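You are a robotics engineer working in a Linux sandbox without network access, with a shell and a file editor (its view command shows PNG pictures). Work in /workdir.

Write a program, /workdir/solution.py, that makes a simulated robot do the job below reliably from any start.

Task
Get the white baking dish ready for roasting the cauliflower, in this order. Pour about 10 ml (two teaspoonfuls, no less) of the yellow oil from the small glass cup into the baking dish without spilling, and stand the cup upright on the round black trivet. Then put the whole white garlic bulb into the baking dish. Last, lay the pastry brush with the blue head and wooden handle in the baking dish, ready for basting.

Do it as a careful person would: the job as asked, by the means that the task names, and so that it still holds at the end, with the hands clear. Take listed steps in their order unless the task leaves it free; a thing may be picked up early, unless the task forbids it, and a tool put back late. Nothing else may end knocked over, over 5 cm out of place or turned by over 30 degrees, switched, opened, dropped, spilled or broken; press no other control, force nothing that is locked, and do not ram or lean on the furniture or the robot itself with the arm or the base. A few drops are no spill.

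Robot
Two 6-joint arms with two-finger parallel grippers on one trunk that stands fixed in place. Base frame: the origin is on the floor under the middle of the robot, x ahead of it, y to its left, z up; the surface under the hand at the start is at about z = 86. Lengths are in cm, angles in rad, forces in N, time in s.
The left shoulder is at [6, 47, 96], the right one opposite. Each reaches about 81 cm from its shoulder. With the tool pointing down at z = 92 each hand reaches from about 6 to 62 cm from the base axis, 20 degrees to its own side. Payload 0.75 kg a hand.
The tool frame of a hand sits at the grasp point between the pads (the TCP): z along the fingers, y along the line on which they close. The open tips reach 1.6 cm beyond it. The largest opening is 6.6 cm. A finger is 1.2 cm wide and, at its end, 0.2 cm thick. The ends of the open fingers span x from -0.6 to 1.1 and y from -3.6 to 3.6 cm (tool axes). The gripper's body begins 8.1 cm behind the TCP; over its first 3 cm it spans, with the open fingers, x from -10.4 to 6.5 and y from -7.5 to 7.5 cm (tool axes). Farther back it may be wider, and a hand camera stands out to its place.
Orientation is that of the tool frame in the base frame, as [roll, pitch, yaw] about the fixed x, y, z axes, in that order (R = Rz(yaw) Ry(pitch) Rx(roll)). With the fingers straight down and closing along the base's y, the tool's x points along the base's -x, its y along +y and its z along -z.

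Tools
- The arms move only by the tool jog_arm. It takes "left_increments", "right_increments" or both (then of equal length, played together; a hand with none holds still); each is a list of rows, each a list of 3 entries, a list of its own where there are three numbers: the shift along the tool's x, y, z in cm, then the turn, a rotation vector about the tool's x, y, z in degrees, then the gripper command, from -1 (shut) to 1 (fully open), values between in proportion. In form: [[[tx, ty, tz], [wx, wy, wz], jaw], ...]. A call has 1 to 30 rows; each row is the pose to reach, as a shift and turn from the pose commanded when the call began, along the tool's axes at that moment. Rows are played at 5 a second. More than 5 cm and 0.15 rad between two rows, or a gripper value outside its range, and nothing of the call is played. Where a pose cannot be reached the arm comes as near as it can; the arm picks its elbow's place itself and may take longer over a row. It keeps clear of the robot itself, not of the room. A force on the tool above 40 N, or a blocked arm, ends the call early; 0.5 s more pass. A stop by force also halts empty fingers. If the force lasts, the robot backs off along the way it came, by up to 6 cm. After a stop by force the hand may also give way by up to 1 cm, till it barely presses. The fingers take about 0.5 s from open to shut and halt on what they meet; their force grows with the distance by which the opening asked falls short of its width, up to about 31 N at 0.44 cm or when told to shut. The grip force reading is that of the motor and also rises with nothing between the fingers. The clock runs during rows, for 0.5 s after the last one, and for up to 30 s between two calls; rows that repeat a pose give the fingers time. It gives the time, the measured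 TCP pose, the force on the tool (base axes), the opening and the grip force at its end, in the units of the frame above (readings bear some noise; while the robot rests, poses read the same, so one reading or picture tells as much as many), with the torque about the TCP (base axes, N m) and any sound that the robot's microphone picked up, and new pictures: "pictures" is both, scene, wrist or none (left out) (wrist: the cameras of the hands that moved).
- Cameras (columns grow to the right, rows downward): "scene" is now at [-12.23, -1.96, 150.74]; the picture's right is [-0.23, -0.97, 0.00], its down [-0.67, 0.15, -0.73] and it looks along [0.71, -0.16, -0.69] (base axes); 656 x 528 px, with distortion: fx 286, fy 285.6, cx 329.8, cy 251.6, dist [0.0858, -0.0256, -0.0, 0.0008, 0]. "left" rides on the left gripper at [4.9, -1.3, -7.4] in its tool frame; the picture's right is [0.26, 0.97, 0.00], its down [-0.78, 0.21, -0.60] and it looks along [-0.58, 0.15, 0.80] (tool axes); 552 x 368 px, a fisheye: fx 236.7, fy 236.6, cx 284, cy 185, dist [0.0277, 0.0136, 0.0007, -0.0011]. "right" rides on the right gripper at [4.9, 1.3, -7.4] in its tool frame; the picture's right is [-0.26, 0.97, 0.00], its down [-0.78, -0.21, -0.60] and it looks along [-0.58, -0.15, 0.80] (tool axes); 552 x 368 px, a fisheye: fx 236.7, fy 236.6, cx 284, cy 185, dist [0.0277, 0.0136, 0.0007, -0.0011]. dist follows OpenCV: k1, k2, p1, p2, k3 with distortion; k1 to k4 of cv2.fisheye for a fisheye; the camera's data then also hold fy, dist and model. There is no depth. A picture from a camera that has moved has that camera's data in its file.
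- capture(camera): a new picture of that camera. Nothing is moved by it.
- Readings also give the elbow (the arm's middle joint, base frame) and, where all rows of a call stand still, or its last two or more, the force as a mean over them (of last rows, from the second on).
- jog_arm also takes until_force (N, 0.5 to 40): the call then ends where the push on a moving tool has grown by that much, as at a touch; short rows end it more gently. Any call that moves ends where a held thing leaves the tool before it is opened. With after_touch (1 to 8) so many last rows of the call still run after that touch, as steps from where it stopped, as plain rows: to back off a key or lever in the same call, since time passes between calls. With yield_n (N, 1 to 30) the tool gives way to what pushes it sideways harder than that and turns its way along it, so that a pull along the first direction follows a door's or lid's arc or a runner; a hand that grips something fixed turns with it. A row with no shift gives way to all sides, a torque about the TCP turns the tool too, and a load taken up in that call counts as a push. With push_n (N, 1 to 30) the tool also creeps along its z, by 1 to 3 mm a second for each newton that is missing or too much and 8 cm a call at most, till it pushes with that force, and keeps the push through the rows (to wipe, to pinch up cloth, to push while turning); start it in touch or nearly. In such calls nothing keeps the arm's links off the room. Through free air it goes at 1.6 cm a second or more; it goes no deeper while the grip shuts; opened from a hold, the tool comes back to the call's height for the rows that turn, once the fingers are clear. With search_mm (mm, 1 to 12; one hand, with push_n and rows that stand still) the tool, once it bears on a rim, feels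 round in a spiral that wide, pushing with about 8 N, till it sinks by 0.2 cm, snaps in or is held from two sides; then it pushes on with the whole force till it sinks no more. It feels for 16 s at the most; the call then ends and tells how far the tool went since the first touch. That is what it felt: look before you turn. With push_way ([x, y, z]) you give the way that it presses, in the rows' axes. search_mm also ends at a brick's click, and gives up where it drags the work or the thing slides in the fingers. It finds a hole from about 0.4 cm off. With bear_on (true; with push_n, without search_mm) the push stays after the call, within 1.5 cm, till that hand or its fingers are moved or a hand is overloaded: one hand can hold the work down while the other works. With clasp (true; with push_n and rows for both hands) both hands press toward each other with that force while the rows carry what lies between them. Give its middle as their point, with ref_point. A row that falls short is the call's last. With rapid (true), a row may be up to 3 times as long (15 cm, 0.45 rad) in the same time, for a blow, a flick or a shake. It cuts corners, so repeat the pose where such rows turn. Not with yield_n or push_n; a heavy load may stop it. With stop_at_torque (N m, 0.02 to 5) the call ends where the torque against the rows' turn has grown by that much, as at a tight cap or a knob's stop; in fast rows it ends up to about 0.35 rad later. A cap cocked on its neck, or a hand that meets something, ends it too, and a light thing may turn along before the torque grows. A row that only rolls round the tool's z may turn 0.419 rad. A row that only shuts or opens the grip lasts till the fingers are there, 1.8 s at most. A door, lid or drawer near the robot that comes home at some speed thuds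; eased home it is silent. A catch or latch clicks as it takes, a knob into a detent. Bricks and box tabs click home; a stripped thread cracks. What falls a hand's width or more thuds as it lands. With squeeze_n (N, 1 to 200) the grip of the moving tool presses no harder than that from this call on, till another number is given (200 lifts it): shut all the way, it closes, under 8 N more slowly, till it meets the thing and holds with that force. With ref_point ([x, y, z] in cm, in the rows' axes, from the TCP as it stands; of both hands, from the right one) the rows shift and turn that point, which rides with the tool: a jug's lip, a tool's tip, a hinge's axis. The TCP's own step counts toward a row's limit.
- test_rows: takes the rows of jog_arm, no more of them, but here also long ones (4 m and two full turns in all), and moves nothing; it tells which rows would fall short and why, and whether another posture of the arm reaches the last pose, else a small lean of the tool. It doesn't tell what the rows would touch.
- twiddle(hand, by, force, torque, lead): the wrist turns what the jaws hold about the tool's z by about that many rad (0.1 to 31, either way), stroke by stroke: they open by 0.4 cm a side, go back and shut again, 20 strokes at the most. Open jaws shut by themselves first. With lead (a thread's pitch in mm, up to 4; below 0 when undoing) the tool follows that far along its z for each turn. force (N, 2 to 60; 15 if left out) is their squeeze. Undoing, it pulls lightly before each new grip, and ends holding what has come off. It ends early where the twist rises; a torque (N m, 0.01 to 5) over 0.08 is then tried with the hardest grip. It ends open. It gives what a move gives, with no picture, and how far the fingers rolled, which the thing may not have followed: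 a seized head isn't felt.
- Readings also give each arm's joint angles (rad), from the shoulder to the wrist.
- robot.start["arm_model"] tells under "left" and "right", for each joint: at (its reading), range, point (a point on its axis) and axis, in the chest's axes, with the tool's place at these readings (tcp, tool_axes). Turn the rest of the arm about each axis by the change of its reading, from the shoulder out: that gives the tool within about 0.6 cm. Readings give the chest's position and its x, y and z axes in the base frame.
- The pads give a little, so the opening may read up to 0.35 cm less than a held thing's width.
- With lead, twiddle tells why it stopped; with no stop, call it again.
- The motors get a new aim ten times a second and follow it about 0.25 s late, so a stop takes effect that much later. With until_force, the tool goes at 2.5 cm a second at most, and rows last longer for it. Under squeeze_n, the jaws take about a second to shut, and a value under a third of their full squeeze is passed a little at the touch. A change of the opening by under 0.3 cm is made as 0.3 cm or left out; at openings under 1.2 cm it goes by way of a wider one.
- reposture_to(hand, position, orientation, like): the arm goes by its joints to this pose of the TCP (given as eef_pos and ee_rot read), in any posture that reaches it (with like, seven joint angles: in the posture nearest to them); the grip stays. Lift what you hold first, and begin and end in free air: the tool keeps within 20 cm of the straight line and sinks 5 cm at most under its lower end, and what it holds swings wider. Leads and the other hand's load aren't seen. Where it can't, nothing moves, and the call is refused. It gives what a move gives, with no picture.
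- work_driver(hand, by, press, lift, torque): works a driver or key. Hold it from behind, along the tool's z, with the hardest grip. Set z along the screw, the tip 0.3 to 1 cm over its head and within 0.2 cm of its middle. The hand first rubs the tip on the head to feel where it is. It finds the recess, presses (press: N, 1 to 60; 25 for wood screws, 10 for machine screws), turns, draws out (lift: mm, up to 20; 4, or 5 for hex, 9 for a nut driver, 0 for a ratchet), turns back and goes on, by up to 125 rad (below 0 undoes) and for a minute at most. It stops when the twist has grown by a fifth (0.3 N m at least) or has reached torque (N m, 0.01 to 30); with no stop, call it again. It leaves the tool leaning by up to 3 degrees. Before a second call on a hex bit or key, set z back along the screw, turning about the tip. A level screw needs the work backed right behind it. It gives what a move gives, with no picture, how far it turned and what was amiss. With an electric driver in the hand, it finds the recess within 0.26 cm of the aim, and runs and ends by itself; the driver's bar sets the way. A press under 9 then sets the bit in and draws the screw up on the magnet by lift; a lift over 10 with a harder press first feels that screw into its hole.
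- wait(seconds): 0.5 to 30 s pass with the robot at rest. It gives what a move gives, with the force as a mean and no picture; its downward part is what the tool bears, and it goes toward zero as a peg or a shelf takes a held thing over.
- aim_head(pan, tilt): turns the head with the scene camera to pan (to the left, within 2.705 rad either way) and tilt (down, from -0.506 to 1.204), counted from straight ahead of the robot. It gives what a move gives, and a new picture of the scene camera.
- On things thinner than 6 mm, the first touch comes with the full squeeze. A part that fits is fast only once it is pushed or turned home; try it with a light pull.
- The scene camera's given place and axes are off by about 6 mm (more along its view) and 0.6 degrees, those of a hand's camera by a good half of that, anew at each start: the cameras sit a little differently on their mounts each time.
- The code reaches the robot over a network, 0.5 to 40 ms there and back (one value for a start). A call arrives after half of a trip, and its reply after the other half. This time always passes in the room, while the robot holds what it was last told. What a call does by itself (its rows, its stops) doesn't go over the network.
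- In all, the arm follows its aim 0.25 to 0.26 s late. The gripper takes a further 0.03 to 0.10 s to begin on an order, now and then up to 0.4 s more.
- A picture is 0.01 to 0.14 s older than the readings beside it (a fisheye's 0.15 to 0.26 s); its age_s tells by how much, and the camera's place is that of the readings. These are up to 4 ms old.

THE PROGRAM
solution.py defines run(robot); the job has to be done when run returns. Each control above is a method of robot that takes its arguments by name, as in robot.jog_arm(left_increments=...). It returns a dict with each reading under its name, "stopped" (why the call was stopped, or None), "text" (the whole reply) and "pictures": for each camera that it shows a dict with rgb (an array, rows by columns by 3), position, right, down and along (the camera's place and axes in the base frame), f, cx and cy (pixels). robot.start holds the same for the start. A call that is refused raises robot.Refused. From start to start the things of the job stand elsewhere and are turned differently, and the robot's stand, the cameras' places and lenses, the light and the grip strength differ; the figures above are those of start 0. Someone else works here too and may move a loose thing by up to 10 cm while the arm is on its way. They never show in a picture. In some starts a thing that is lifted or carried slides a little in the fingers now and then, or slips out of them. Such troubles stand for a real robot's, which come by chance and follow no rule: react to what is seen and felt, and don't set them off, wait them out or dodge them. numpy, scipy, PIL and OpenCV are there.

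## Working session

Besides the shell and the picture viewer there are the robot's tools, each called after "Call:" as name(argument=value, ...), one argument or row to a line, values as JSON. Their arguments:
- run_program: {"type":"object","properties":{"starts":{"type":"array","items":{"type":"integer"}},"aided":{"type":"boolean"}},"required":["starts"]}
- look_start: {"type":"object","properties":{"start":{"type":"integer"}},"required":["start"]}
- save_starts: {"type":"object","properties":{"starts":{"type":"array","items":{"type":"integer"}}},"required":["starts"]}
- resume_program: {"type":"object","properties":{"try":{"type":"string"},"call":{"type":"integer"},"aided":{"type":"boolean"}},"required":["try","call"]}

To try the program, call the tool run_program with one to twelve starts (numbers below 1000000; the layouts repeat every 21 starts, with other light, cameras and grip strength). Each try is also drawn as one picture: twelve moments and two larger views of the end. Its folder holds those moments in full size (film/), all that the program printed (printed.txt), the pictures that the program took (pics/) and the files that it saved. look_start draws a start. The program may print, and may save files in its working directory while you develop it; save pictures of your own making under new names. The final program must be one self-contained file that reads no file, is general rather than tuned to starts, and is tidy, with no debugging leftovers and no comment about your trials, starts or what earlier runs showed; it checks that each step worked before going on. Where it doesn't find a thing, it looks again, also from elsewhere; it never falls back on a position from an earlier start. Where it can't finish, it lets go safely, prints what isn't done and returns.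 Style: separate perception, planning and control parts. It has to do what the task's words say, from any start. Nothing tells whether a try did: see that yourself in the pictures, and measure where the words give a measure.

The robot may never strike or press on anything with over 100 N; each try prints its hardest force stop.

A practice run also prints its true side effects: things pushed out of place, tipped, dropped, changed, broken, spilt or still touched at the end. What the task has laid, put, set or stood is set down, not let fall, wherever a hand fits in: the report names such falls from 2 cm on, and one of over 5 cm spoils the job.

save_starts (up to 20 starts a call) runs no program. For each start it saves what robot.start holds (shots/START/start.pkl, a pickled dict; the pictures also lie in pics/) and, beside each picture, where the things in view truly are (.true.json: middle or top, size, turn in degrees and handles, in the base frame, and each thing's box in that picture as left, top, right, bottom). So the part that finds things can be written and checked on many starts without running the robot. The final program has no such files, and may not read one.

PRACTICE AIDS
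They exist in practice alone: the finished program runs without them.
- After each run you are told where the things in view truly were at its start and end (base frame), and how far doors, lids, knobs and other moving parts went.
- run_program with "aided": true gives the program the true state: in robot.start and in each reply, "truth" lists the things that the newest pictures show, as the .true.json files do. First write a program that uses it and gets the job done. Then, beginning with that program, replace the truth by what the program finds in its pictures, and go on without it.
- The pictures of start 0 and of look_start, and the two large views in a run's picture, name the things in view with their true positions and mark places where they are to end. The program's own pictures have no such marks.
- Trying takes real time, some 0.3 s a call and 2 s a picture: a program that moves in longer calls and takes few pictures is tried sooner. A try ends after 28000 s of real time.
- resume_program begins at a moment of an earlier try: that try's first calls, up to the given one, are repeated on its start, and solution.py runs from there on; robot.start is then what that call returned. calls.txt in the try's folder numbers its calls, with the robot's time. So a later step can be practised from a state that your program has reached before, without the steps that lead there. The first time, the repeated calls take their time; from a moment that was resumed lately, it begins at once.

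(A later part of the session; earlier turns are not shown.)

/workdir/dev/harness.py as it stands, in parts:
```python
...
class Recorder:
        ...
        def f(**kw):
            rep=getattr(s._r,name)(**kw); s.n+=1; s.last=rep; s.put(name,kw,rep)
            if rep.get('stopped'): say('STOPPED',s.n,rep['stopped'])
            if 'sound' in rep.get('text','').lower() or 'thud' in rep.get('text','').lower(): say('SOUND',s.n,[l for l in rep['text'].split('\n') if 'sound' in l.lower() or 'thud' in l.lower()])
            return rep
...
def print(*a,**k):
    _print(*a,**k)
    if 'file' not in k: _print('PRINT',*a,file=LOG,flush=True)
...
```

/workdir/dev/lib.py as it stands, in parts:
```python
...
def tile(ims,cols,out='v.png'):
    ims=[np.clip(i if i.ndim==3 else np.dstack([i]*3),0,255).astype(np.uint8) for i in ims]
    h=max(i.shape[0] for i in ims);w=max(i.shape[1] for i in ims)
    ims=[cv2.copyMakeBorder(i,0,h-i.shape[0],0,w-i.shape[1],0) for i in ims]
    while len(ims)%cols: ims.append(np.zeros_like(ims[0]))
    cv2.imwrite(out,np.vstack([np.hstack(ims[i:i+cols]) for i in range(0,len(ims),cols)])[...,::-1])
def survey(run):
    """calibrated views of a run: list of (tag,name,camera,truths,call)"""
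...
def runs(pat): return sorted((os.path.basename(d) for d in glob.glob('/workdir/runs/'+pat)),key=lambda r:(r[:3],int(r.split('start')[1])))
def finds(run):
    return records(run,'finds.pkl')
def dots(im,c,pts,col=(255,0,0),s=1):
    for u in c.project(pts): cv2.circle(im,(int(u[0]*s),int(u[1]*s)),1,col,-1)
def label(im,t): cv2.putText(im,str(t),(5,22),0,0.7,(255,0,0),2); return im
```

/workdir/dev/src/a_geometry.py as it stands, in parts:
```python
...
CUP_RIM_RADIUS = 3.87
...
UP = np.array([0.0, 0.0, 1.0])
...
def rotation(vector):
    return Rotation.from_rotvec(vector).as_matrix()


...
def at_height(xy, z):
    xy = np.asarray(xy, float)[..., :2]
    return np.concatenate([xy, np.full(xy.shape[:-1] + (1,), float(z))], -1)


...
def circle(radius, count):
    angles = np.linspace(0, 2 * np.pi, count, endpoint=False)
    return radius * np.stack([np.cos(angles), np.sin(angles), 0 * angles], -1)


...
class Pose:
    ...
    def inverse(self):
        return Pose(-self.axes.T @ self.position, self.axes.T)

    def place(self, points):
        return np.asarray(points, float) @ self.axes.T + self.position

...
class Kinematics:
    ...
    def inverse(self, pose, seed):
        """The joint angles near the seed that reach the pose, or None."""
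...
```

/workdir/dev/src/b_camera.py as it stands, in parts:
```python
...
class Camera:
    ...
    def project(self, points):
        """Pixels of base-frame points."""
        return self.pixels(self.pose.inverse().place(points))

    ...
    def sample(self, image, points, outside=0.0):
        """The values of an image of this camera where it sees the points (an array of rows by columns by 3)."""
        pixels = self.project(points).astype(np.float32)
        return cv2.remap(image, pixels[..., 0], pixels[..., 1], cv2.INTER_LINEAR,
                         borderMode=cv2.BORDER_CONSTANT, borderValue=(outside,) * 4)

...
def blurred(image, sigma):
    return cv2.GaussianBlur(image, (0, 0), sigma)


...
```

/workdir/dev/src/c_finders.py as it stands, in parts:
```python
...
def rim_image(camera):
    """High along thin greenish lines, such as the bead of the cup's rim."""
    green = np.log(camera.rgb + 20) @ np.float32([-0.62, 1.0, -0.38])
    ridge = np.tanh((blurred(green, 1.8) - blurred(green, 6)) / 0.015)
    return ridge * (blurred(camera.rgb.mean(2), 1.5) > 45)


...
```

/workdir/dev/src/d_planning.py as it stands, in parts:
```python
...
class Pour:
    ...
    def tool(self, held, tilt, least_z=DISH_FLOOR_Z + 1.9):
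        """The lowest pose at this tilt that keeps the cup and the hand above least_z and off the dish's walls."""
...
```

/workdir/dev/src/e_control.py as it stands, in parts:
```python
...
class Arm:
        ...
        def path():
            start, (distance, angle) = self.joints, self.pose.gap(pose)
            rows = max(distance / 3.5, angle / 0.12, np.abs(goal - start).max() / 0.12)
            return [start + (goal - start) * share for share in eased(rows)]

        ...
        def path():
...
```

```bash
cd /workdir/runs && for s in 5 10; do echo == $s; grep -B9 -A6 "PRINT Setback" 027_start$s/log.txt | cut -c1-170; done; for s in 11 12 16; do echo == $s; grep -m2 -B7 -A1 "PRINT Setback" 027_start$s/log.txt | cut -c1-190; done
```

```text
== 5
    find_brush w [43.61 28.5  86.  ] yaw 128 tilt 0.0 q0.73 0.1s | true ([43.2, 28.6, 86.6], 128.0, 0) 
#120 t212.7 l [42.9 29.5 89.9] err [-0.1 -0.5  0.1] [-0.  0. -1.] q [ 1.9  0.1  0.9 -0.6] w 3.81 
#121 t214.0 l [42.9 29.5 89.9] err [-0.3 -0.5 -0.3] [ 0.  0. -1.] q [ 1.9  0.1  0.9 -0.6] w 3.81 
#122 t215.3 l [42.9 29.5 89.9] err [-0.5 -0.5 -0. ] [ 0.  0. -1.] q [ 1.9  0.1  0.9 -0.6] w 3.81 
#123 t217.4 l [42.9 29.5 87.9] err [-0.2 -0.7  0.1] [ 0. -0. -1.] q [ 1.9  0.1  0.9 -0.6] w 3.81 
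#124 t218.7 l [42.9 29.5 87.9] err [-0.4 -0.7 -0.1] [-0.  0. -1.] q [ 1.9  0.1  0.8 -0.6] w 3.81 
    take 2.02 23.9
STOPPED 126 stopped in row 5 (left hand): the held thing left the tool; the commanded pose is now the measured one
#126 t222.1 l [42.5 28.8 95.3] err [-0.1 -0.1 -3.3] [-0.  0. -0.] q [ 1.9  0.1  1.  -0.6] w 0.0 stopped in row 5 (left hand): the held thing left the tool; the commanded 
PRINT Setback: the left hand lost what it held.
#128 t225.9 l [42.4 28.7 99. ] err [0.1 0.1 0.1] [ 1. -1. -0.] q [ 1.7  0.1  1.2 -0.5] w 3.81 
#129 t229.0 l [ 33.9  49.5 112. ] err [-0.1 -0.1 -0.1] [-0. -0. -0.] q [ 1.6  0.   1.7 -0. ] w 3.81 
    find_dish s [37.05 -2.83 86.  ] yaw 112 tilt 0.0 q0.37 0.2s | true ([37.1, -2.6, 88.7], 113.0, 0) 
    find_brush s [42.34 28.29 86.  ] yaw 128 tilt 0.0 q0.52 0.0s | true ([42.6, 28.3, 86.6], 128.0, 0) 
#132 t232.4 l [41.6 29.2 99.9] err [0.1 0.1 0.1] [ 1. -1.  0.] q [ 1.7  0.1  1.2 -0.5] w 3.81 
#133 t234.3 l [41.6 29.2 93.9] err [-0.1 -0.1  0.2] [ 0. -0. -0.] q [ 1.9  0.1  1.  -0.5] w 3.81 
== 10
#121 t217.3 l [39.2 30.3 99.7] err [ 0.2  0.  -0.1] [ 0. -0. -0.] q [ 1.7 -0.   1.4  0.1] w 3.8 
#122 t219.3 l [39.2 30.3 93.7] err [-0.1 -0.1  0.1] [ 0. -0.  0.] q [ 1.8 -0.   1.2  0.1] w 3.8 
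    find_brush w [40.49 30.14 86.  ] yaw 160 tilt 0.0 q0.78 0.1s | true ([40.2, 30.0, 86.6], 159.0, 0) 
#124 t221.6 l [39.5 30.5 89.8] err [-0.2 -0.5  0.1] [ 0. -0. -1.] q [ 1.9 -0.   1.1  0.1] w 3.8 
#125 t222.9 l [39.5 30.5 89.8] err [-0.2 -0.5 -0. ] [-0. -0. -1.] q [1.9 0.  1.1 0.1] w 3.8 
#126 t224.3 l [39.5 30.5 89.8] err [-0.2 -0.2 -0.1] [-0.  0. -0.] q [1.9 0.  1.1 0.1] w 3.8 
#127 t226.4 l [39.5 30.5 87.8] err [ 0.1 -0.3  0.9] [-0. -0. -0.] q [1.9 0.  1.  0.1] w 3.8 
#128 t227.8 l [39.5 30.5 87.8] err [ 0.1 -0.3  0.8] [-1. -1.  0.] q [1.9 0.  1.  0.1] w 3.76 
    take 0.0 22.3
PRINT Setback: the left hand missed its grip.
#131 t234.6 l [39.6 30.3 99. ] err [0.1 0.3 0.2] [-0. -0.  0.] q [1.7 0.  1.4 0.1] w 3.8 
#132 t237.4 l [ 33.9  49.4 112. ] err [ 0.   0.4 -0.1] [-0.  0.  0.] q [ 1.6  0.   1.8 -0. ] w 3.8 
    find_dish s [34.59  4.18 86.  ] yaw 178 tilt 0.0 q0.26 0.2s | true ([34.5, 4.5, 88.7], -2.0, 0) 
    find_brush s [46.7  30.04 86.  ] yaw 143 tilt 0.0 q0.54 0.0s | true ([46.8, 30.0, 86.6], 143.0, 0) 
#135 t240.6 l [45.9 30.6 99.8] err [ 0.4 -0.1 -0.4] [-0. -1.  1.] q [ 1.4 -0.   1.4 -0.2] w 3.8 
#136 t242.6 l [45.9 30.6 93.8] err [-0.2  0.1 -0.5] [ 0.  0. -0.] q [ 1.6 -0.   1.3 -0.3] w 3.8 
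== 11
    find_held_cup w [37.04  3.97 97.3 ] yaw 60 tilt 3.6 q0.00 0.2s | true ([37.2, 3.9, 95.7], -19.0, 3) 
PRINT Poured about 12.4 ml.
#83 t153.5 l [ 33.9  49.5 112. ] err [ 0. -0. -0.] [-0.  0. -1.] q [ 1.6  0.   1.8 -0. ] w 6.6 
#85 t158.3 r [ 37.5 -27.1  97.7] err [-0.   0.3  0. ] [ 0.  0. -0.] q [ 2.2 -1.   0.8  1.3] w 0.4 
    find_trivet s None q0.00 0.1s | true ([38.9, -30.5, 86.9], -87.0, 0) 
    find_trivet s None q0.00 0.0s | true ([38.9, -30.5, 86.9], -87.0, 0) 
    find_trivet s None q0.00 0.0s | true ([38.9, -30.5, 86.9], -87.0, 0) 
PRINT Setback: the trivet is nowhere to be seen.
#91 t162.7 r [ 37.4 -26.8  97.5] err [-0.1 -0.  -0.1] [ 0. -0. -0.] q [ 2.2 -1.   0.8  1.3] w 0.4 
--
    find_cup w [ 38.87 -31.18  92.15] q0.65 0.0s | true ([39.4, -31.1, 90.0], -72.0, 0) 
#124 t219.5 r [ 36.  -27.4 102.4] err [-0.2 -0.  -0.1] [0. 0. 0.] q [ 2.2 -0.8  0.9  1.2] w 3.75 
    find_cup w [ 38.77 -31.18  92.12] q0.60 0.0s | true ([39.4, -31.1, 90.0], -72.0, 0) 
#126 t223.3 r [ 32.3 -56.6 112. ] err [0.2 0.2 0.4] [-0. -1.  0.] q [ 1.6  0.   1.7 -0. ] w 6.6 
    find_dish s [40.32 11.33 86.  ] yaw 91 tilt 0.0 q0.28 0.2s | true ([40.8, 11.9, 88.7], -89.0, 0) 
#130 t229.0 r [ 29.7 -11.8 101. ] err [ 0.1 -0.  -0.3] [-0. -0.  0.] q [ 1.4 -0.   1.5 -0. ] w 6.6 
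    find_garlic w [ 30.1  -11.55  86.  ] q0.65 0.0s | true ([30.7, -11.4, 88.6], 26.0, 0) 
PRINT Setback: the garlic is out of reach.
#132 t237.4 r [ 32.3 -56.6 112. ] err [-0.   0.2  0.2] [ 0. -0. -0.] q [1.6 0.  1.8 0. ] w 6.6 
== 12
#120 t215.0 l [46.2 22.8 89.9] err [-0.4 -0.6  0.1] [-0. -0. -1.] q [ 1.4 -0.2  1.3 -1.1] w 3.79 
#121 t216.4 l [46.2 22.8 89.9] err [-0.5 -0.7  0. ] [ 0. -0. -1.] q [ 1.4 -0.2  1.3 -1.1] w 3.79 
#122 t217.7 l [46.2 22.8 89.9] err [-0.4 -0.8  0. ] [ 0.  0. -1.] q [ 1.4 -0.2  1.3 -1.1] w 3.79 
#123 t219.8 l [46.2 22.8 87.9] err [-0.3 -0.4 -0. ] [-0. -0. -1.] q [ 1.4 -0.2  1.3 -1.1] w 3.79 
#124 t221.2 l [46.2 22.8 87.9] err [-0.1 -0.2 -0. ] [-0. -0. -0.] q [ 1.4 -0.2  1.3 -1.1] w 3.79 
    take 2.04 32.9
#126 t225.3 l [46.1 22.6 95.3] err [0.1 0.1 0.6] [-1. -1. -0.] q [ 1.3 -0.2  1.5 -1.1] w 2.04 
PRINT Setback: the dish is out of reach.
#128 t226.7 l [46.2 22.6 95.3] err [ 0. -0.  0.] [0. 0. 0.] q [ 1.3 -0.2  1.5 -1.1] w 2.04 
== 16
    measure_puddle w 0.14 q0.20 0.1s | true ([35.2, 8.7, 91.7], -59.0, 47) cup [37.14  8.62 92.99] yaw 73 tilt 45.9
#70 t132.2 r [34.8  8.9 96. ] err [-0.   0.1 -0. ] [ 0. -0. -0.] q [ 0.5  0.8  1.5 -0.3] w 0.27 
    measure_puddle w 2.31 q0.45 0.1s | true ([35.3, 8.7, 91.8], -61.0, 50) cup [37.28  8.66 92.91] yaw 73 tilt 48.9
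#72 t136.1 r [35.1  8.8 96. ] err [-0.  0.  0.] [-0. -0. -0.] q [ 0.5  0.8  1.5 -0.3] w 0.27 
    measure_puddle w 3.42 q0.46 0.1s | true ([35.4, 8.7, 91.9], -63.0, 53) cup [37.42  8.59 92.89] yaw 73 tilt 51.9
#74 t140.0 r [35.5  8.7 96.1] err [ 0.1 -0.  -0. ] [ 0.  0. -0.] q [ 0.4  0.9  1.5 -0.3] w 0.27 
    measure_puddle w 7.51 q0.47 0.1s | true ([35.6, 8.5, 91.9], -65.0, 56) cup [37.69  8.46 92.8 ] yaw 73 tilt 55.1
PRINT Setback: the right arm cannot reach [36.  9. 96.].
#76 t144.6 l [ 33.9  49.4 112. ] err [ 0.  0. -0.] [-0. -0. -1.] q [ 1.6  0.   1.8 -0. ] w 6.59 
--
    find_cup w [ 32.03 -34.86  92.29] q0.57 0.0s | true ([31.2, -35.0, 90.0], -121.0, 0) 
#146 t284.4 r [ 32.3 -56.6 112. ] err [0.2 0.2 0.4] [-0. -1.  1.] q [ 1.6  0.   1.7 -0. ] w 6.59 
    find_dish s [37.48  3.1  86.  ] yaw 95 tilt 0.0 q0.32 0.2s | true ([37.0, 3.0, 88.7], -83.0, 0) 
#149 t288.6 r [ 36.8 -12.9 101. ] err [ 0.1 -0.1 -0.4] [-0.  0.  0.] q [ 1.4 -0.   1.3 -0. ] w 6.59 
    find_garlic w None q0.24 0.0s | true ([32.3, -18.6, 88.6], -110.0, 0) 
#151 t291.0 r [ 31.7  -8.9 101. ] err [ 0.1 -0.1  0.2] [ 0. -0. -0.] q [ 1.8 -0.   0.8  0. ] w 6.59 
    find_garlic w [42.75 24.25 86.  ] q0.35 0.0s | true ([32.3, -18.6, 88.6], -110.0, 0) 
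PRINT Setback: the garlic is out of reach.
#153 t295.6 r [ 32.3 -56.6 112. ] err [0.1 0.2 0.4] [ 0. -1.  0.] q [1.6 0.  1.8 0. ] w 6.59 
```

```bash
cd /workdir/dev && sed -n '/take /,/Setback/p' ../runs/027_start16/log.txt | head -16 | cut -c1-190; grep -h "find_held" ../runs/027_*/log.txt | cut -c19-140; cat > v2.py <<'E'
from lib import *
ims=[]
for r in sys.argv[1:]:
    S=survey(r); P=[f[1] for f in finds(r) if f[0]=='measure_puddle']
    sel=[s for s in S if s[4]>P[-1] and s[1]=='scene' and s[0].startswith('stand_cup')][:2]
    for tag,name,c,T,n in sel:
        im=c.rgb.clip(0,255).astype(np.uint8); dots(im,c,at_height(T['trivet']['centre'],87.8)+circle(9,24))
        ims.append(label(im[40:340,256:].copy(),f'{r[9:]} {name} {n}'))
tile(ims,4)
E
python v2.py 027_start2 027_start4 027_start11 027_start13 027_start16 027_start6
```

```text
    take 0.45 32.7
#45 t82.8 r [ 65.7 -16.3  99.6] err [ 0.  -0.1 -0.2] [-0.  0. -0.] q [ 0.8  0.2  1.  -0.5] w 0.34 
#47 t88.7 r [30.9  4.5 97.1] err [ 0.  -0.1 -0.7] [-1.  0. -0.] q [ 1.5 -0.1  0.6 -0.1] w 0.29 
#48 t90.1 r [30.9  4.5 97.1] err [-0.1 -0.1 -0.6] [-1.  0. -0.] q [ 1.5 -0.1  0.6 -0.1] w 0.29 
#49 t91.4 r [30.9  4.5 97.1] err [-0.1 -0.  -0.4] [-0.  0. -0.] q [ 1.5 -0.1  0.6 -0.1] w 0.29 
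    dish_has_moved s False q0.10 0.2s | true ([37.0, 3.0, 88.7], -83.0, 0) 
    find_held_cup w [34.65  3.82 96.64] yaw 73 tilt 12.7 q0.00 0.2s | true ([34.1, 4.0, 94.7], -48.0, 13) 
#52 t96.4 l [ 42.   20.7 108.6] err [ 0.   0.1 -0.1] [0. 0. 1.] q [ 1.3  0.3  1.5 -1.1] w 6.59 
    measure_puddle w 0.00 q0.02 0.1s | true ([34.1, 4.1, 95.0], -48.0, 13) cup [34.59  3.97 97.04] yaw 73 tilt 13.2
#54 t99.1 r [32.5  9.6 98.3] err [-0.1 -0.  -0.6] [-0. -0.  0.] q [ 0.8  0.2  1.2 -0.3] w 0.27 
#55 t101.0 r [32.9  9.4 95. ] err [ 0.  -0.2 -0.9] [-1.  0. -0.] q [ 0.8  0.4  1.2 -0.3] w 0.27 
#56 t104.8 r [33.1  9.4 95.2] err [ 0.1 -0.   0.1] [-0. -0.  0.] q [ 0.8  0.4  1.2 -0.3] w 0.29 
    measure_puddle w 0.00 q0.01 0.1s | true ([35.0, 8.8, 91.8], -52.0, 29) cup [36.49  8.84 93.34] yaw 73 tilt 27.6
#58 t108.7 r [33.3  9.3 95.4] err [ 0.1 -0.   0.1] [ 0. -0.  0.] q [ 0.8  0.5  1.3 -0.3] w 0.29 
    measure_puddle w 0.00 q0.01 0.1s | true ([35.0, 8.9, 91.8], -53.0, 32) cup [36.62  8.81 93.35] yaw 73 tilt 30.8
#60 t112.6 r [33.5  9.3 95.5] err [ 0.   0.  -0.1] [-0.  0.  0.] q [ 0.7  0.5  1.3 -0.3] w 0.29 
w None q0.00 0.2s | true ([36.1, -6.8, 95.7], 110.0, 4) 
w None q0.00 0.2s | true ([36.0, -6.7, 95.7], 110.0, 3) 
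w [33.8  -2.85 97.44] yaw 76 tilt 3.5 q0.00 0.3s | true ([33.5, -3.0, 95.6], -144.0, 3) 
w [33.51 -2.97 97.61] yaw 76 tilt 2.0 q0.00 0.2s | true ([33.1, -3.1, 95.9], -143.0, 3) 
w [36.71  4.13 97.61] yaw 60 tilt 3.7 q0.00 0.3s | true ([37.3, 4.4, 95.6], -20.0, 5) 
w [37.04  3.97 97.3 ] yaw 60 tilt 3.6 q0.00 0.2s | true ([37.2, 3.9, 95.7], -19.0, 3) 
w [40.82 -3.73 96.96] yaw 63 tilt 0.2 q0.00 0.3s | true ([39.7, -4.0, 95.3], -48.0, 4) 
w [40.11 -4.05 98.02] yaw 64 tilt 3.7 q0.00 0.3s | true ([39.3, -4.2, 96.0], -47.0, 5) 
w None q0.00 0.2s | true ([36.0, -2.4, 96.0], 94.0, 7) 
w [36.29 -3.08 96.66] yaw 86 tilt 5.2 q0.00 0.2s | true ([36.2, -2.4, 96.0], 95.0, 8) 
w [34.65  3.82 96.64] yaw 73 tilt 12.7 q0.00 0.2s | true ([34.1, 4.0, 94.7], -48.0, 13) 
w None q0.00 0.2s | true ([33.9, 3.5, 95.2], -42.0, 5) 
w [34.68  3.86 97.02] yaw 73 tilt 2.7 q0.00 0.2s | true ([34.1, 3.7, 95.5], -39.0, 7) 
w None q0.00 0.2s | true ([32.9, -3.8, 95.4], -123.0, 1) 
w None q0.00 0.2s | true ([32.6, -3.6, 95.6], -122.0, 1) 
w [32.94  4.67 96.64] yaw 48 tilt 8.0 q0.00 0.3s | true ([32.9, 5.2, 95.2], 173.0, 8) 
w [33.1   4.35 97.55] yaw 48 tilt 6.6 q0.00 0.2s | true ([32.8, 4.9, 96.1], 174.0, 17) 
w [ 38.25 -12.76  97.53] yaw 100 tilt 2.0 q0.00 0.7s | true ([38.5, -12.5, 95.3], 1.0, 1) 
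w [ 38.6  -12.13  97.71] yaw 100 tilt 8.7 q0.00 0.2s | true ([38.8, -11.5, 95.5], 5.0, 10) 
w None q0.00 0.2s | true ([35.7, -11.0, 96.0], 141.0, 6) 
w None q0.00 0.3s | true ([35.5, -10.8, 96.0], 142.0, 6) 
w [ 33.71 -17.37  97.44] yaw 67 tilt 3.4 q0.00 0.5s | true ([33.3, -17.7, 95.5], 59.0, 1) 
w [ 33.36 -17.71  97.9 ] yaw 67 tilt 3.3 q0.00 0.3s | true ([33.1, -17.9, 95.7], 58.0, 3) 
w [ 36.23 -19.15  96.53] yaw 83 tilt 8.4 q0.00 0.6s | true ([34.8, -19.7, 95.4], 24.0, 3) 
w [ 36.23 -19.18  97.3 ] yaw 82 tilt 4.7 q0.00 0.2s | true ([34.6, -20.2, 96.5], 24.0, 12) 
```

View /workdir/dev/v.png

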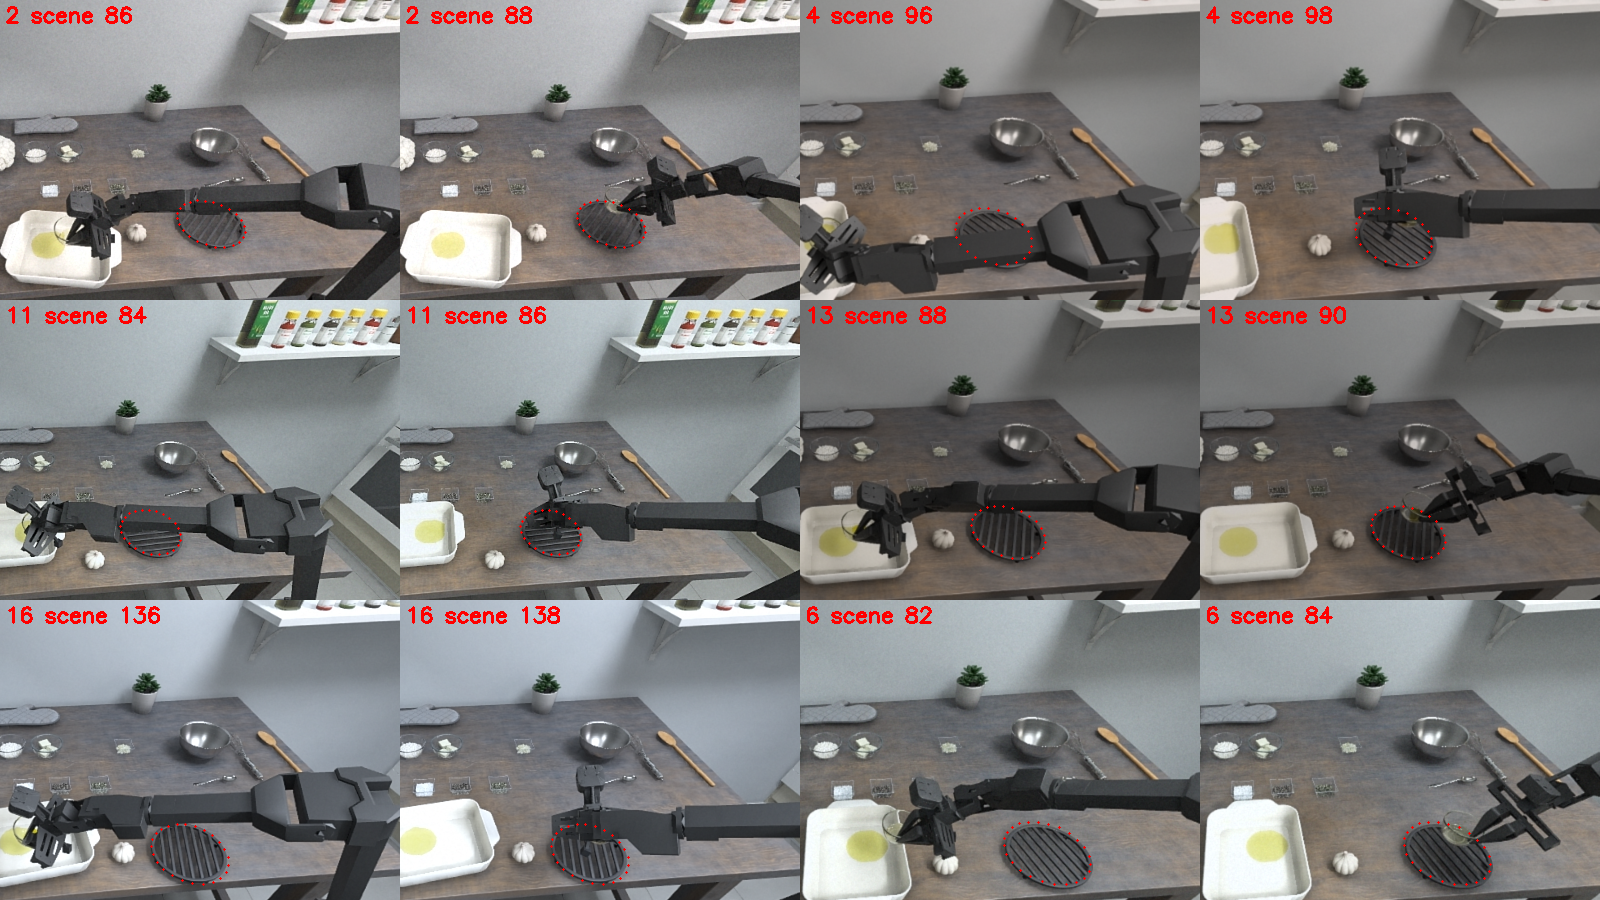

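```bash
cd /workdir/dev && for s in 16 4 5 8 13 1; do echo $s $(grep -E "^#.* r .* w 0\.[0-9]+ " ../runs/027_start$s/log.txt | awk '{print $NF}' | tr '\n' ' '); done; cat > v3.py <<'E'
from lib import *
ims=[]
for r in sys.argv[1:]:
    S=survey(r)
    sel=[s for s in S if s[1]=='right' and s[0].endswith('take_cup')][1:2]+[s for s in S if s[1]=='right' and s[0].endswith('look_at_held_cup')][:2]
    for tag,name,c,T,n in sel:
        im=cv2.resize(c.rgb.clip(0,255).astype(np.uint8)[20:260,60:380],None,fx=1.7,fy=1.7,interpolation=cv2.INTER_CUBIC)
        ims.append(label(im,f'{r[9:]} {name} {n} tilt {T["glass oil cup"]["tilt"]}'))
tile(ims,3)
E
python v3.py 027_start16 027_start4 027_start8 027_start5
```

```text
16 0.34 0.29 0.29 0.29 0.27 0.27 0.29 0.29 0.29 0.29 0.27 0.27 0.27 0.27 0.27 0.27 0.27 0.27 0.27 0.53 0.46 0.46 0.46 0.46 0.46 0.45 0.45 0.45 0.45 0.45 0.45 0.45 0.45 0.45 0.45 0.45 0.45 0.45 0.42 0.4 0.4 0.4
4 0.51 0.46 0.46 0.46 0.46 0.46 0.46 0.46 0.46 0.46 0.46 0.46 0.46 0.46 0.46 0.46 0.46 0.46 0.46 0.46 0.46 0.46 0.46 0.46 0.46 0.41 0.41 0.41 0.41 0.35 0.35 0.54 0.46 0.46 0.46
5 0.48 0.48 0.44 0.44 0.44 0.44 0.44 0.44 0.44 0.44 0.44 0.44 0.44 0.44 0.44 0.44 0.44 0.44 0.4 0.4 0.4 0.4
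8 0.43 0.43 0.43 0.43 0.43 0.43 0.43 0.43 0.43 0.43 0.43 0.43 0.43 0.43 0.41 0.41 0.41 0.41 0.41 0.41 0.41 0.41 0.41 0.41
13 0.53 0.49 0.49 0.49 0.49 0.49 0.49 0.49 0.49 0.49 0.49 0.49 0.49 0.49 0.49 0.49 0.49 0.49 0.49 0.49 0.49 0.46 0.46 0.46
1 0.5 0.5 0.5 0.5 0.5 0.5 0.5 0.5 0.49 0.49 0.49 0.49 0.49 0.49 0.49 0.49 0.49 0.49 0.49 0.49 0.49 0.49
```

View /workdir/dev/v.png

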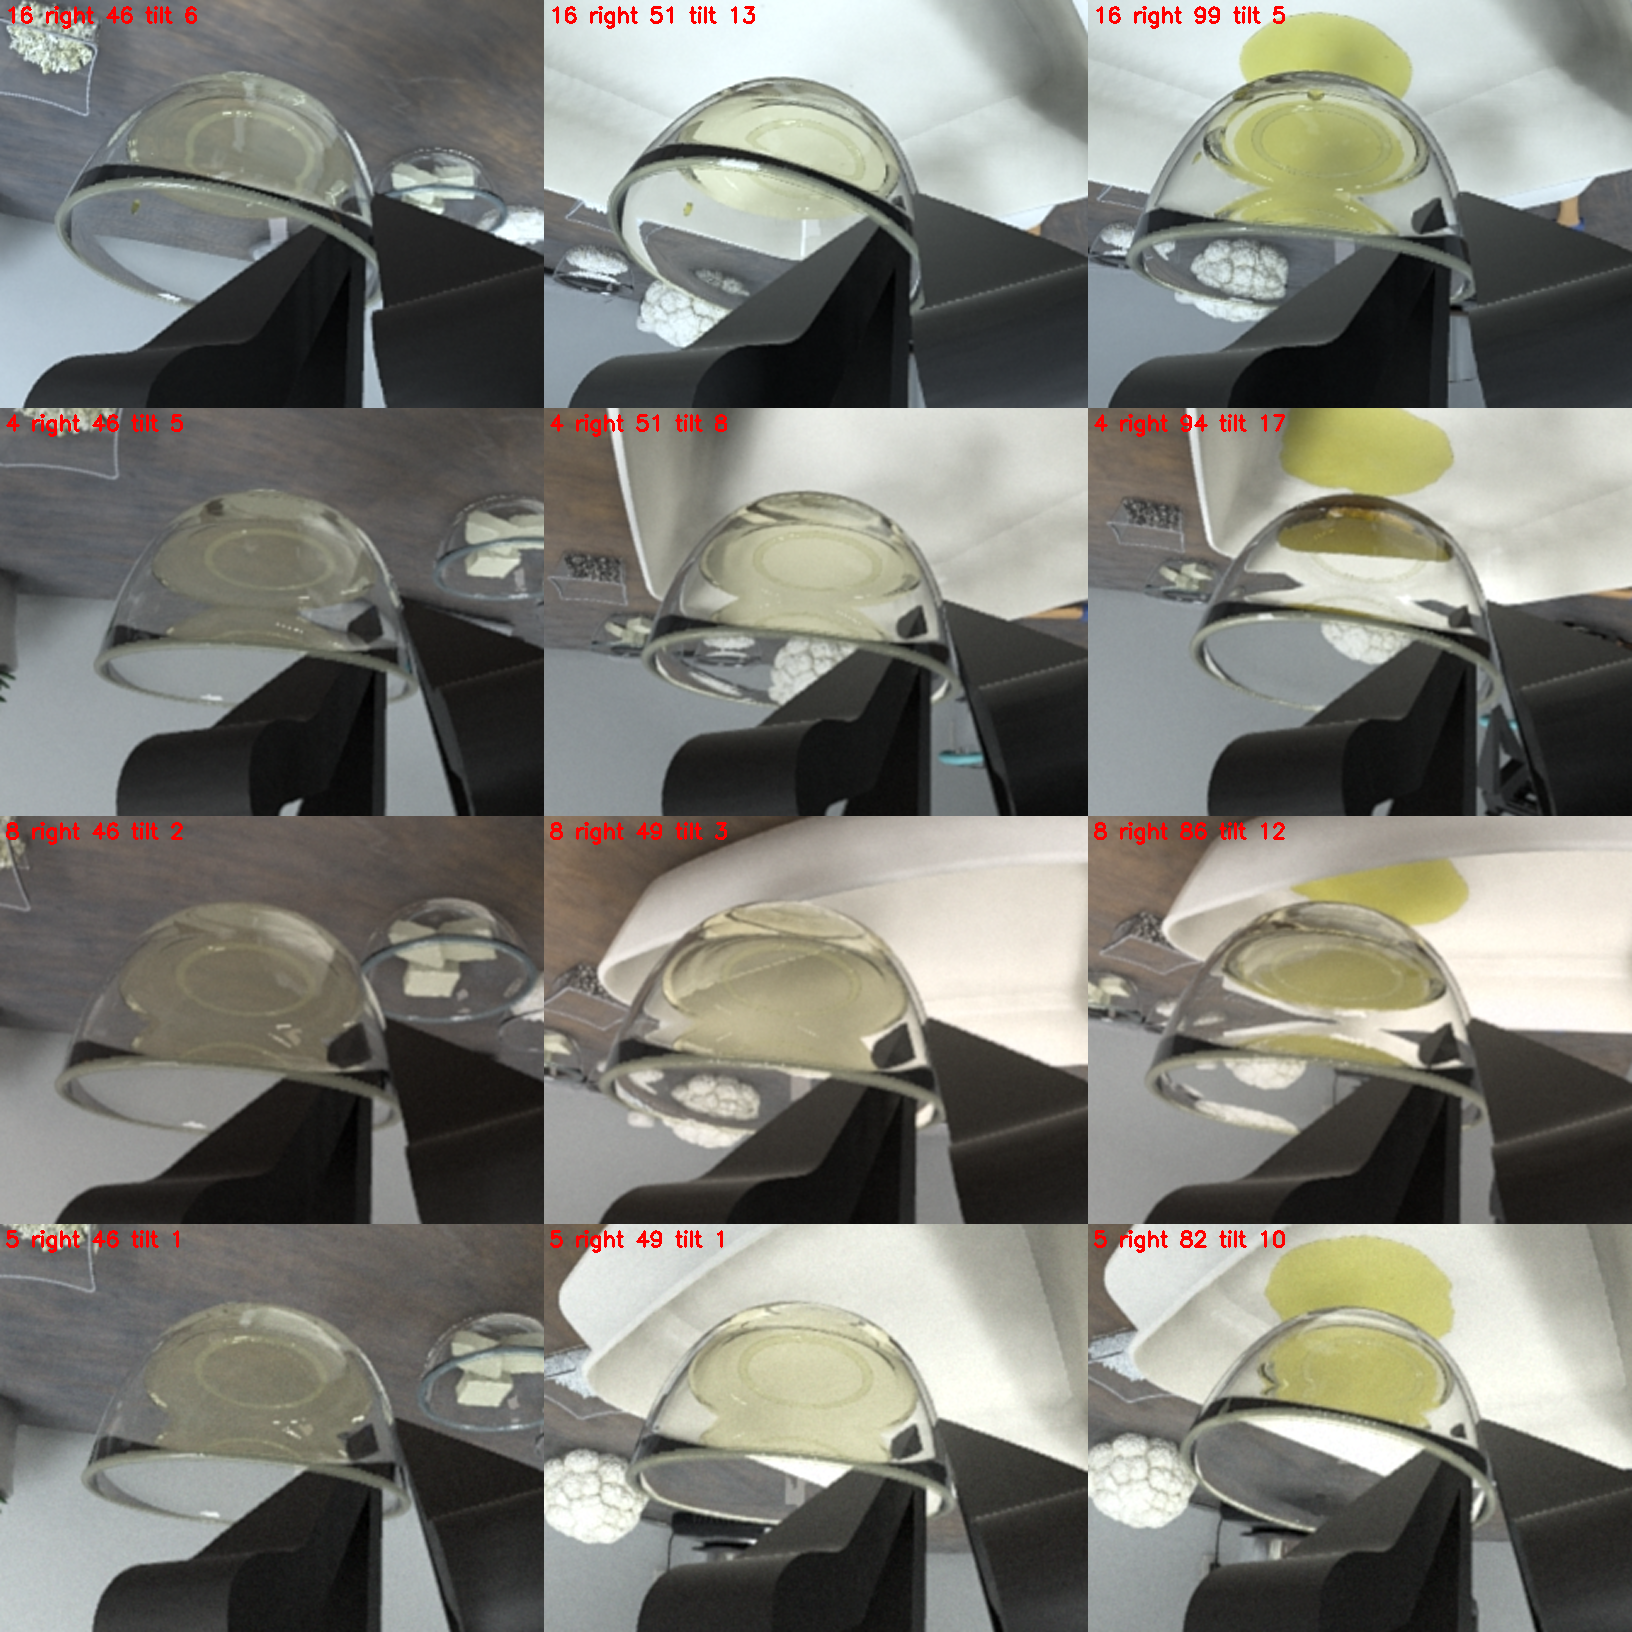

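```bash
cd /workdir/dev && cat > hc.py <<'E'
from lib import *
def build():
    out=[]
    for r in runs('02[6-9]_*')+runs('03*'):
        if not os.path.exists(f'/workdir/runs/{r}/finds.pkl'): continue
        S={s[4]:s for s in survey(r)}; F=finds(r)
        H=[f for f in F if f[0]=='find_held_cup']
        if not H: continue
        c0=[f for f in F if f[0]=='find_cup' and f[5] is not None and f[1]<H[0][1]][-1]
        off=c0[5]-S[c0[1]][3]['glass oil cup']['centre']-2.1*UP
        nominal=S[H[0][1]][2].tool.inverse()@Pose(*H[0][4][0])
        for f in H:
            tag,_,c,T,n=S[f[1]]
            if any(g[0]=='find_cup' and H[0][1]<g[1]<n for g in F): break
            out.append((r,n,tag,c,c.tool@nominal,T['glass oil cup'],off))
    return out
if __name__=='__main__':
    D=build(); pickle.dump([(r,n,tag,c.__dict__,(e.position,e.axes),t,off) for r,n,tag,c,e,t,off in D],open('/tmp/hc.pkl','wb')) if 0 else None
    ims=[]
    for r,n,tag,c,e,t,off in [d for d in D if d[0] in('027_start4','027_start8','027_start16','026_start14','027_start1')][:12]:
        g=np.log(c.rgb+20)@np.float32([-0.62,1,-0.38]); ridge=np.tanh((blurred(g,1.5)-blurred(g,6))/0.02)
        a=c.rgb.clip(0,255).astype(np.uint8).copy(); dots(a,c,e.place(circle(CUP_RIM_RADIUS,36)))
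        ims+=[label(a[40:250,60:330].copy(),f'{r[9:]} {n} {t["tilt"]}'),(ridge*127+128)[40:250,60:330]]
    tile(ims,6)
E
python hc.py
```

```text
(no output)
```

View /workdir/dev/v.png

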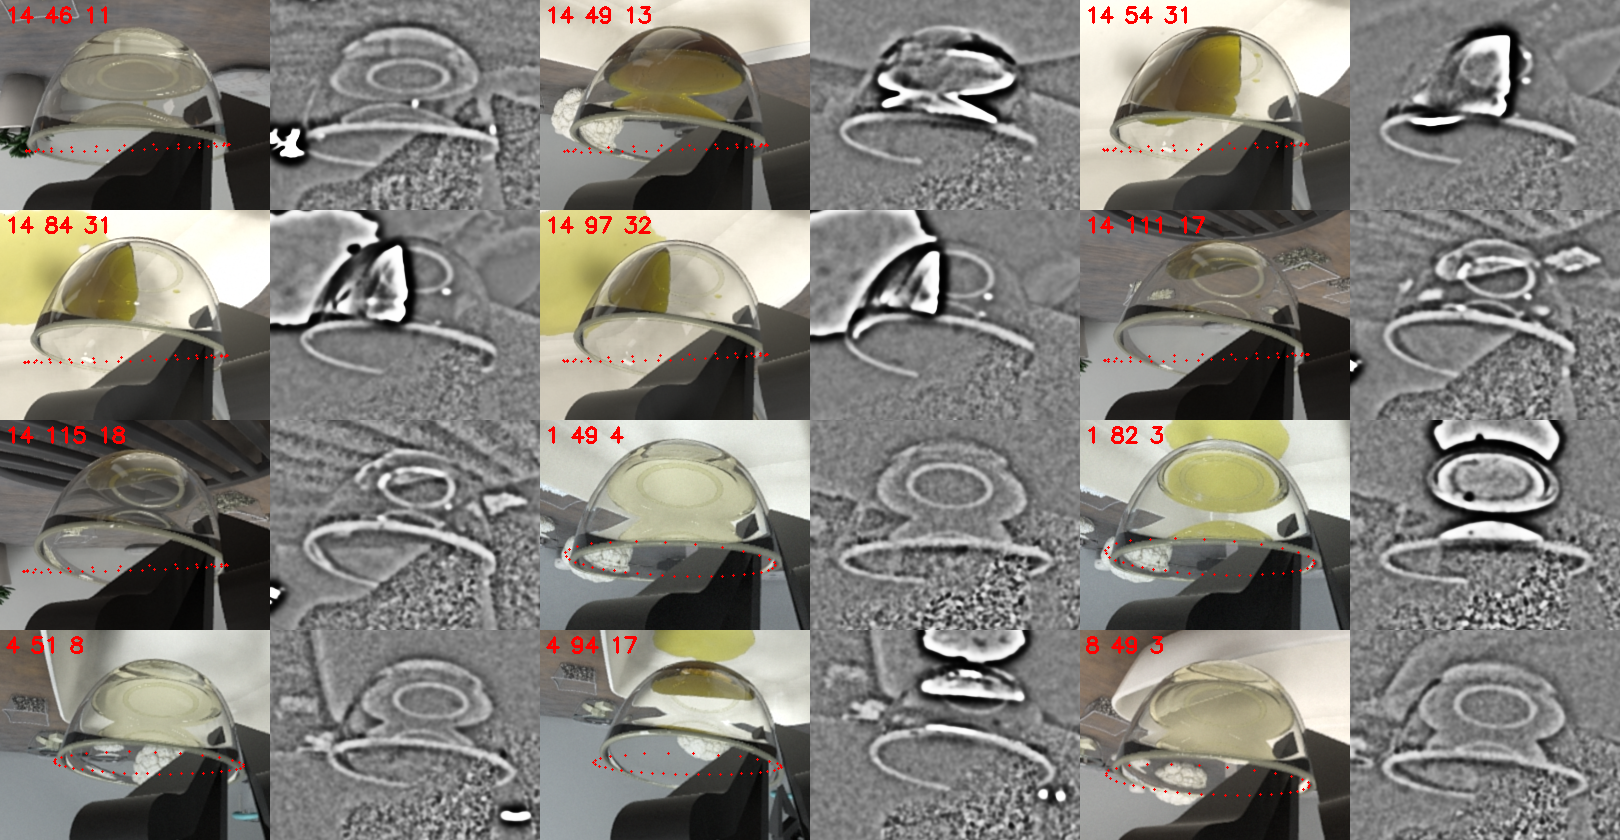

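```bash
cd /workdir/dev && cat > hc2.py <<'E'
from hc import *
def fhc(camera, expected):
    ridge = rim_image(camera)
    pinch, usual = np.array([0, CUP_RIM_RADIUS, -1.0]), np.array([7, 10, 0.6, 0.3, 0.5])
    rim = circle(CUP_RIM_RADIUS, 72)
    def swings(changes):
        return rotation(np.radians(changes[:, :3] * [1, 1, 0]))
    def score(changes):
        points = np.einsum("nij,pj->npi", swings(changes), rim - pinch) + pinch + changes[:, None, 2:]
        pts=expected.place(points)
        px=camera.project(pts); w=np.linalg.norm(np.roll(px,1,1)-np.roll(px,-1,1),axis=-1)**W
        return (camera.sample(ridge, pts)*w).sum(1)/w.sum(1) - PR * ((changes / usual) ** 2).sum(1)
    chance, changes, spread = np.random.default_rng(0), np.zeros((1, 5)), usual
    for _ in range(8):
        tries = changes[chance.integers(len(changes), size=2000)] + spread * chance.normal(size=(2000, 5))
        changes = np.r_[changes, tries]
        scores = score(changes)
        changes, spread = changes[np.argsort(-scores)[:25]], spread * 0.6
    swing = swings(changes)[0]
    return expected @ Pose(pinch + changes[0, 2:] - swing @ pinch, swing), scores.max(), changes[0]
D=build()
for W,PR in ((0,0.006),(1,0.006),(0.5,0.012)):
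    E=[]; ims=[]
    for r,n,tag,c,e,t,off in D:
        g,q,ch=fhc(c,e); tilt=math.degrees(math.acos(g.axes[2,2])); pe=g.place([0,0,-2.1])-t['centre']-off
        E.append([tilt-t['tilt'],*pe,q])
        if W==0:
            if abs(tilt-t['tilt'])>3.5 or np.linalg.norm(pe)>0.8 or q<0.4:
                print(r,n,tag[-28:],t['tilt'],round(tilt,1),pe,round(q,2),ch)
                a=c.rgb.clip(0,255).astype(np.uint8).copy(); dots(a,c,g.place(circle(CUP_RIM_RADIUS,36))); ims.append(label(a[40:250,60:330].copy(),f'{r[9:]} {n} {t["tilt"]}'))
    E=np.array(E); print(W,PR,len(E),'mean',E.mean(0),'std',E.std(0),'max',np.abs(E).max(0),'qmin',E[:,4].min())
    if ims: tile(ims,5)
E
python hc2.py
```

```text
026_start0 46 il/take_cup/look_at_held_cup 11 21.4 [-1.33  0.05 -0.76] 0.57 [12.37 17.57 -0.17  0.22  0.33]
026_start0 49 pour_oil/look_at_held_cup 12 18.9 [-0.63  1.4  -2.09] 0.41 [19.36  3.78  1.82 -0.1  -0.45]
026_start0 54 oil/tip_cup/look_at_held_cup 22 37.6 [-0.37  0.4  -1.59] 0.42 [ 6.65  8.76  1.16 -0.6  -0.69]
026_start0 87 stand_cup/look_at_held_cup 12 21.5 [-0.82 -0.87 -0.68] 0.57 [12.79 18.38 -0.16  0.11  0.3 ]
026_start0 91 stand_cup/look_at_held_cup 13 21.2 [-0.92 -0.87 -0.66] 0.6 [12.49 18.17 -0.19  0.1   0.28]
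026_start3 46 il/take_cup/look_at_held_cup 1 19.7 [-0.68 -0.2  -0.33] 0.53 [10.09 16.05 -0.01  0.05  0.37]
026_start3 49 pour_oil/look_at_held_cup 2 16.2 [-0.01 -0.13 -0.47] 0.45 [ 7.95 14.    0.68 -0.3  -0.11]
026_start3 54 oil/tip_cup/look_at_held_cup 27 44.1 [-0.72  1.07 -0.83] 0.49 [16.2   6.75  1.32 -0.08 -0.28]
026_start3 89 stand_cup/look_at_held_cup 0 20.5 [-0.6   0.31 -0.31] 0.59 [10.89 16.59  0.06  0.09  0.34]
026_start3 93 stand_cup/look_at_held_cup 0 19.7 [-0.58  0.25 -0.27] 0.62 [10.52 16.43  0.05  0.12  0.28]
026_start9 46 il/take_cup/look_at_held_cup 7 17.9 [-1.05  0.06 -0.57] 0.55 [10.44 13.27 -0.14  0.05  0.21]
026_start9 49 pour_oil/look_at_held_cup 8 16.4 [-0.44  0.11 -0.56] 0.54 [10.81 13.56 -0.09 -0.06  0.28]
026_start9 54 oil/tip_cup/look_at_held_cup 24 41.5 [-0.52  0.   -0.17] 0.4 [ 9.4  11.94 -0.15 -0.07  0.18]
026_start9 87 stand_cup/look_at_held_cup 10 17.5 [-1.09 -0.01 -0.71] 0.55 [11.02 14.35 -0.05 -0.02  0.28]
026_start9 91 stand_cup/look_at_held_cup 9 17.8 [-1.16  0.02 -0.67] 0.6 [11.41 14.68 -0.07 -0.05  0.32]
026_start14 46 il/take_cup/look_at_held_cup 11 11.1 [ 0.18  0.24 -0.9 ] 0.51 [ 8.96  6.95  0.95 -0.14 -0.08]
026_start14 49 pour_oil/look_at_held_cup 13 23.2 [-0.92  0.4  -1.91] 0.57 [23.58 -0.91  1.19  0.06 -0.24]
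026_start14 54 oil/tip_cup/look_at_held_cup 31 46.9 [-1.48 -0.34 -1.3 ] 0.35 [18.94  0.19  0.54 -0.07 -0.28]
026_start14 84 oil/tip_cup/look_at_held_cup 31 45.9 [-1.44 -0.69 -1.44] 0.48 [18.35  0.8   0.22 -0.14 -0.4 ]
026_start14 97 oil/tip_cup/look_at_held_cup 32 48.3 [-1.58 -0.31 -1.66] 0.49 [20.66  0.59  0.79 -0.21 -0.49]
026_start14 111 stand_cup/look_at_held_cup 17 24.1 [-0.79 -0.92 -0.73] 0.53 [18.19 15.93  0.54 -0.1   0.29]
026_start14 115 stand_cup/look_at_held_cup 18 23.5 [-0.8  -0.92 -0.73] 0.55 [18.08 15.66  0.53 -0.04  0.26]
026_start15 55 oil/tip_cup/look_at_held_cup 29 28.5 [-0.12 -0.23  0.05] 0.33 [0.63 0.18 0.62 0.66 0.05]
026_start18 46 il/take_cup/look_at_held_cup 12 9.6 [-0.52 -0.13 -0.63] 0.57 [ 7.52  6.39  0.23 -0.    0.28]
026_start18 49 pour_oil/look_at_held_cup 11 10.5 [-0.58 -1.07 -0.53] 0.53 [7.98 6.76 0.23 0.01 0.36]
026_start18 54 oil/tip_cup/look_at_held_cup 23 37.2 [-0.82 -1.09 -0.11] 0.42 [7.37 6.65 0.19 0.09 0.26]
026_start18 93 stand_cup/look_at_held_cup 12 10.3 [-0.66 -0.54 -0.65] 0.61 [ 6.86  7.15 -0.04  0.06  0.2 ]
026_start18 97 stand_cup/look_at_held_cup 13 4.9 [ 1.22  0.4  -1.02] 0.56 [ 4.51  0.56  1.83 -0.52 -0.25]
027_start1 49 pour_oil/look_at_held_cup 4 20.5 [-0.39 -0.65 -0.31] 0.55 [ 8.49 18.86 -0.16  0.26  0.08]
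027_start1 82 pour_oil/look_at_held_cup 3 22.6 [-0.44 -0.62 -0.41] 0.53 [ 9.93 20.69 -0.01  0.21  0.14]
027_start2 49 pour_oil/look_at_held_cup 1 22.2 [-0.46 -0.67 -0.27] 0.54 [13.22 17.79  0.18 -0.05  0.35]
027_start4 51 pour_oil/look_at_held_cup 8 21.6 [-0.61  0.16 -0.29] 0.51 [13.09 16.78  0.15  0.04  0.42]
027_start4 94 pour_oil/look_at_held_cup 17 11.6 [-0.69 -0.4  -1.55] 0.54 [17.58  6.63 -0.43 -0.27 -0.41]
027_start6 49 pour_oil/look_at_held_cup 6 15.0 [-0.16 -0.11 -0.47] 0.54 [ 8.68 12.17  0.02  0.08  0.35]
027_start6 80 pour_oil/look_at_held_cup 6 16.5 [-0.16 -0.05 -0.49] 0.59 [10.06 13.05  0.09  0.06  0.29]
027_start7 84 pour_oil/look_at_held_cup 3 2.3 [-0.11 -0.4   0.12] 0.37 [1.03 0.35 0.02 0.1  0.04]
027_start8 49 pour_oil/look_at_held_cup 3 21.9 [-0.67 -0.75 -0.55] 0.53 [13.14 17.5  -0.01  0.34  0.19]
027_start8 86 pour_oil/look_at_held_cup 12 16.3 [-0.65 -0.74 -0.79] 0.49 [14.99 19.52  0.13  0.29  0.19]
027_start10 51 pour_oil/look_at_held_cup 3 3.4 [ 0.07 -0.03 -0.09] 0.39 [-3.46 -0.57  0.34 -0.08 -0.21]
027_start10 86 pour_oil/look_at_held_cup 3 6.7 [ 0.12  0.02 -0.23] 0.33 [-4.59 -4.01  0.44 -0.08 -0.41]
027_start11 51 pour_oil/look_at_held_cup 5 26.6 [-1.15 -0.61 -0.36] 0.48 [15.8  21.14 -0.13  0.15  0.54]
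027_start13 51 pour_oil/look_at_held_cup 7 14.8 [-0.57 -0.86 -0.65] 0.55 [ 8.75 11.9  -0.12  0.25  0.16]
027_start13 86 pour_oil/look_at_held_cup 8 15.9 [-0.65 -1.   -0.78] 0.58 [10.42 12.08 -0.18  0.13  0.19]
0 0.006 55 mean [ 7.53 -0.48 -0.21 -0.51  0.5 ] std [7.89 0.51 0.5  0.55 0.07] max [21.64  1.58  1.4   2.09  0.62] qmin 0.32684172397115985
1 0.006 55 mean [ 2.52 -0.06  0.16 -0.48  0.49] std [6.06 0.52 0.47 0.7  0.07] max [17.61  1.67  1.41  2.28  0.65] qmin 0.3236846840884346
0.5 0.012 55 mean [ 3.43 -0.28 -0.11 -0.38  0.45] std [6.22 0.5  0.41 0.55 0.07] max [17.58  1.65  1.08  1.62  0.57] qmin 0.2791971735741404
```

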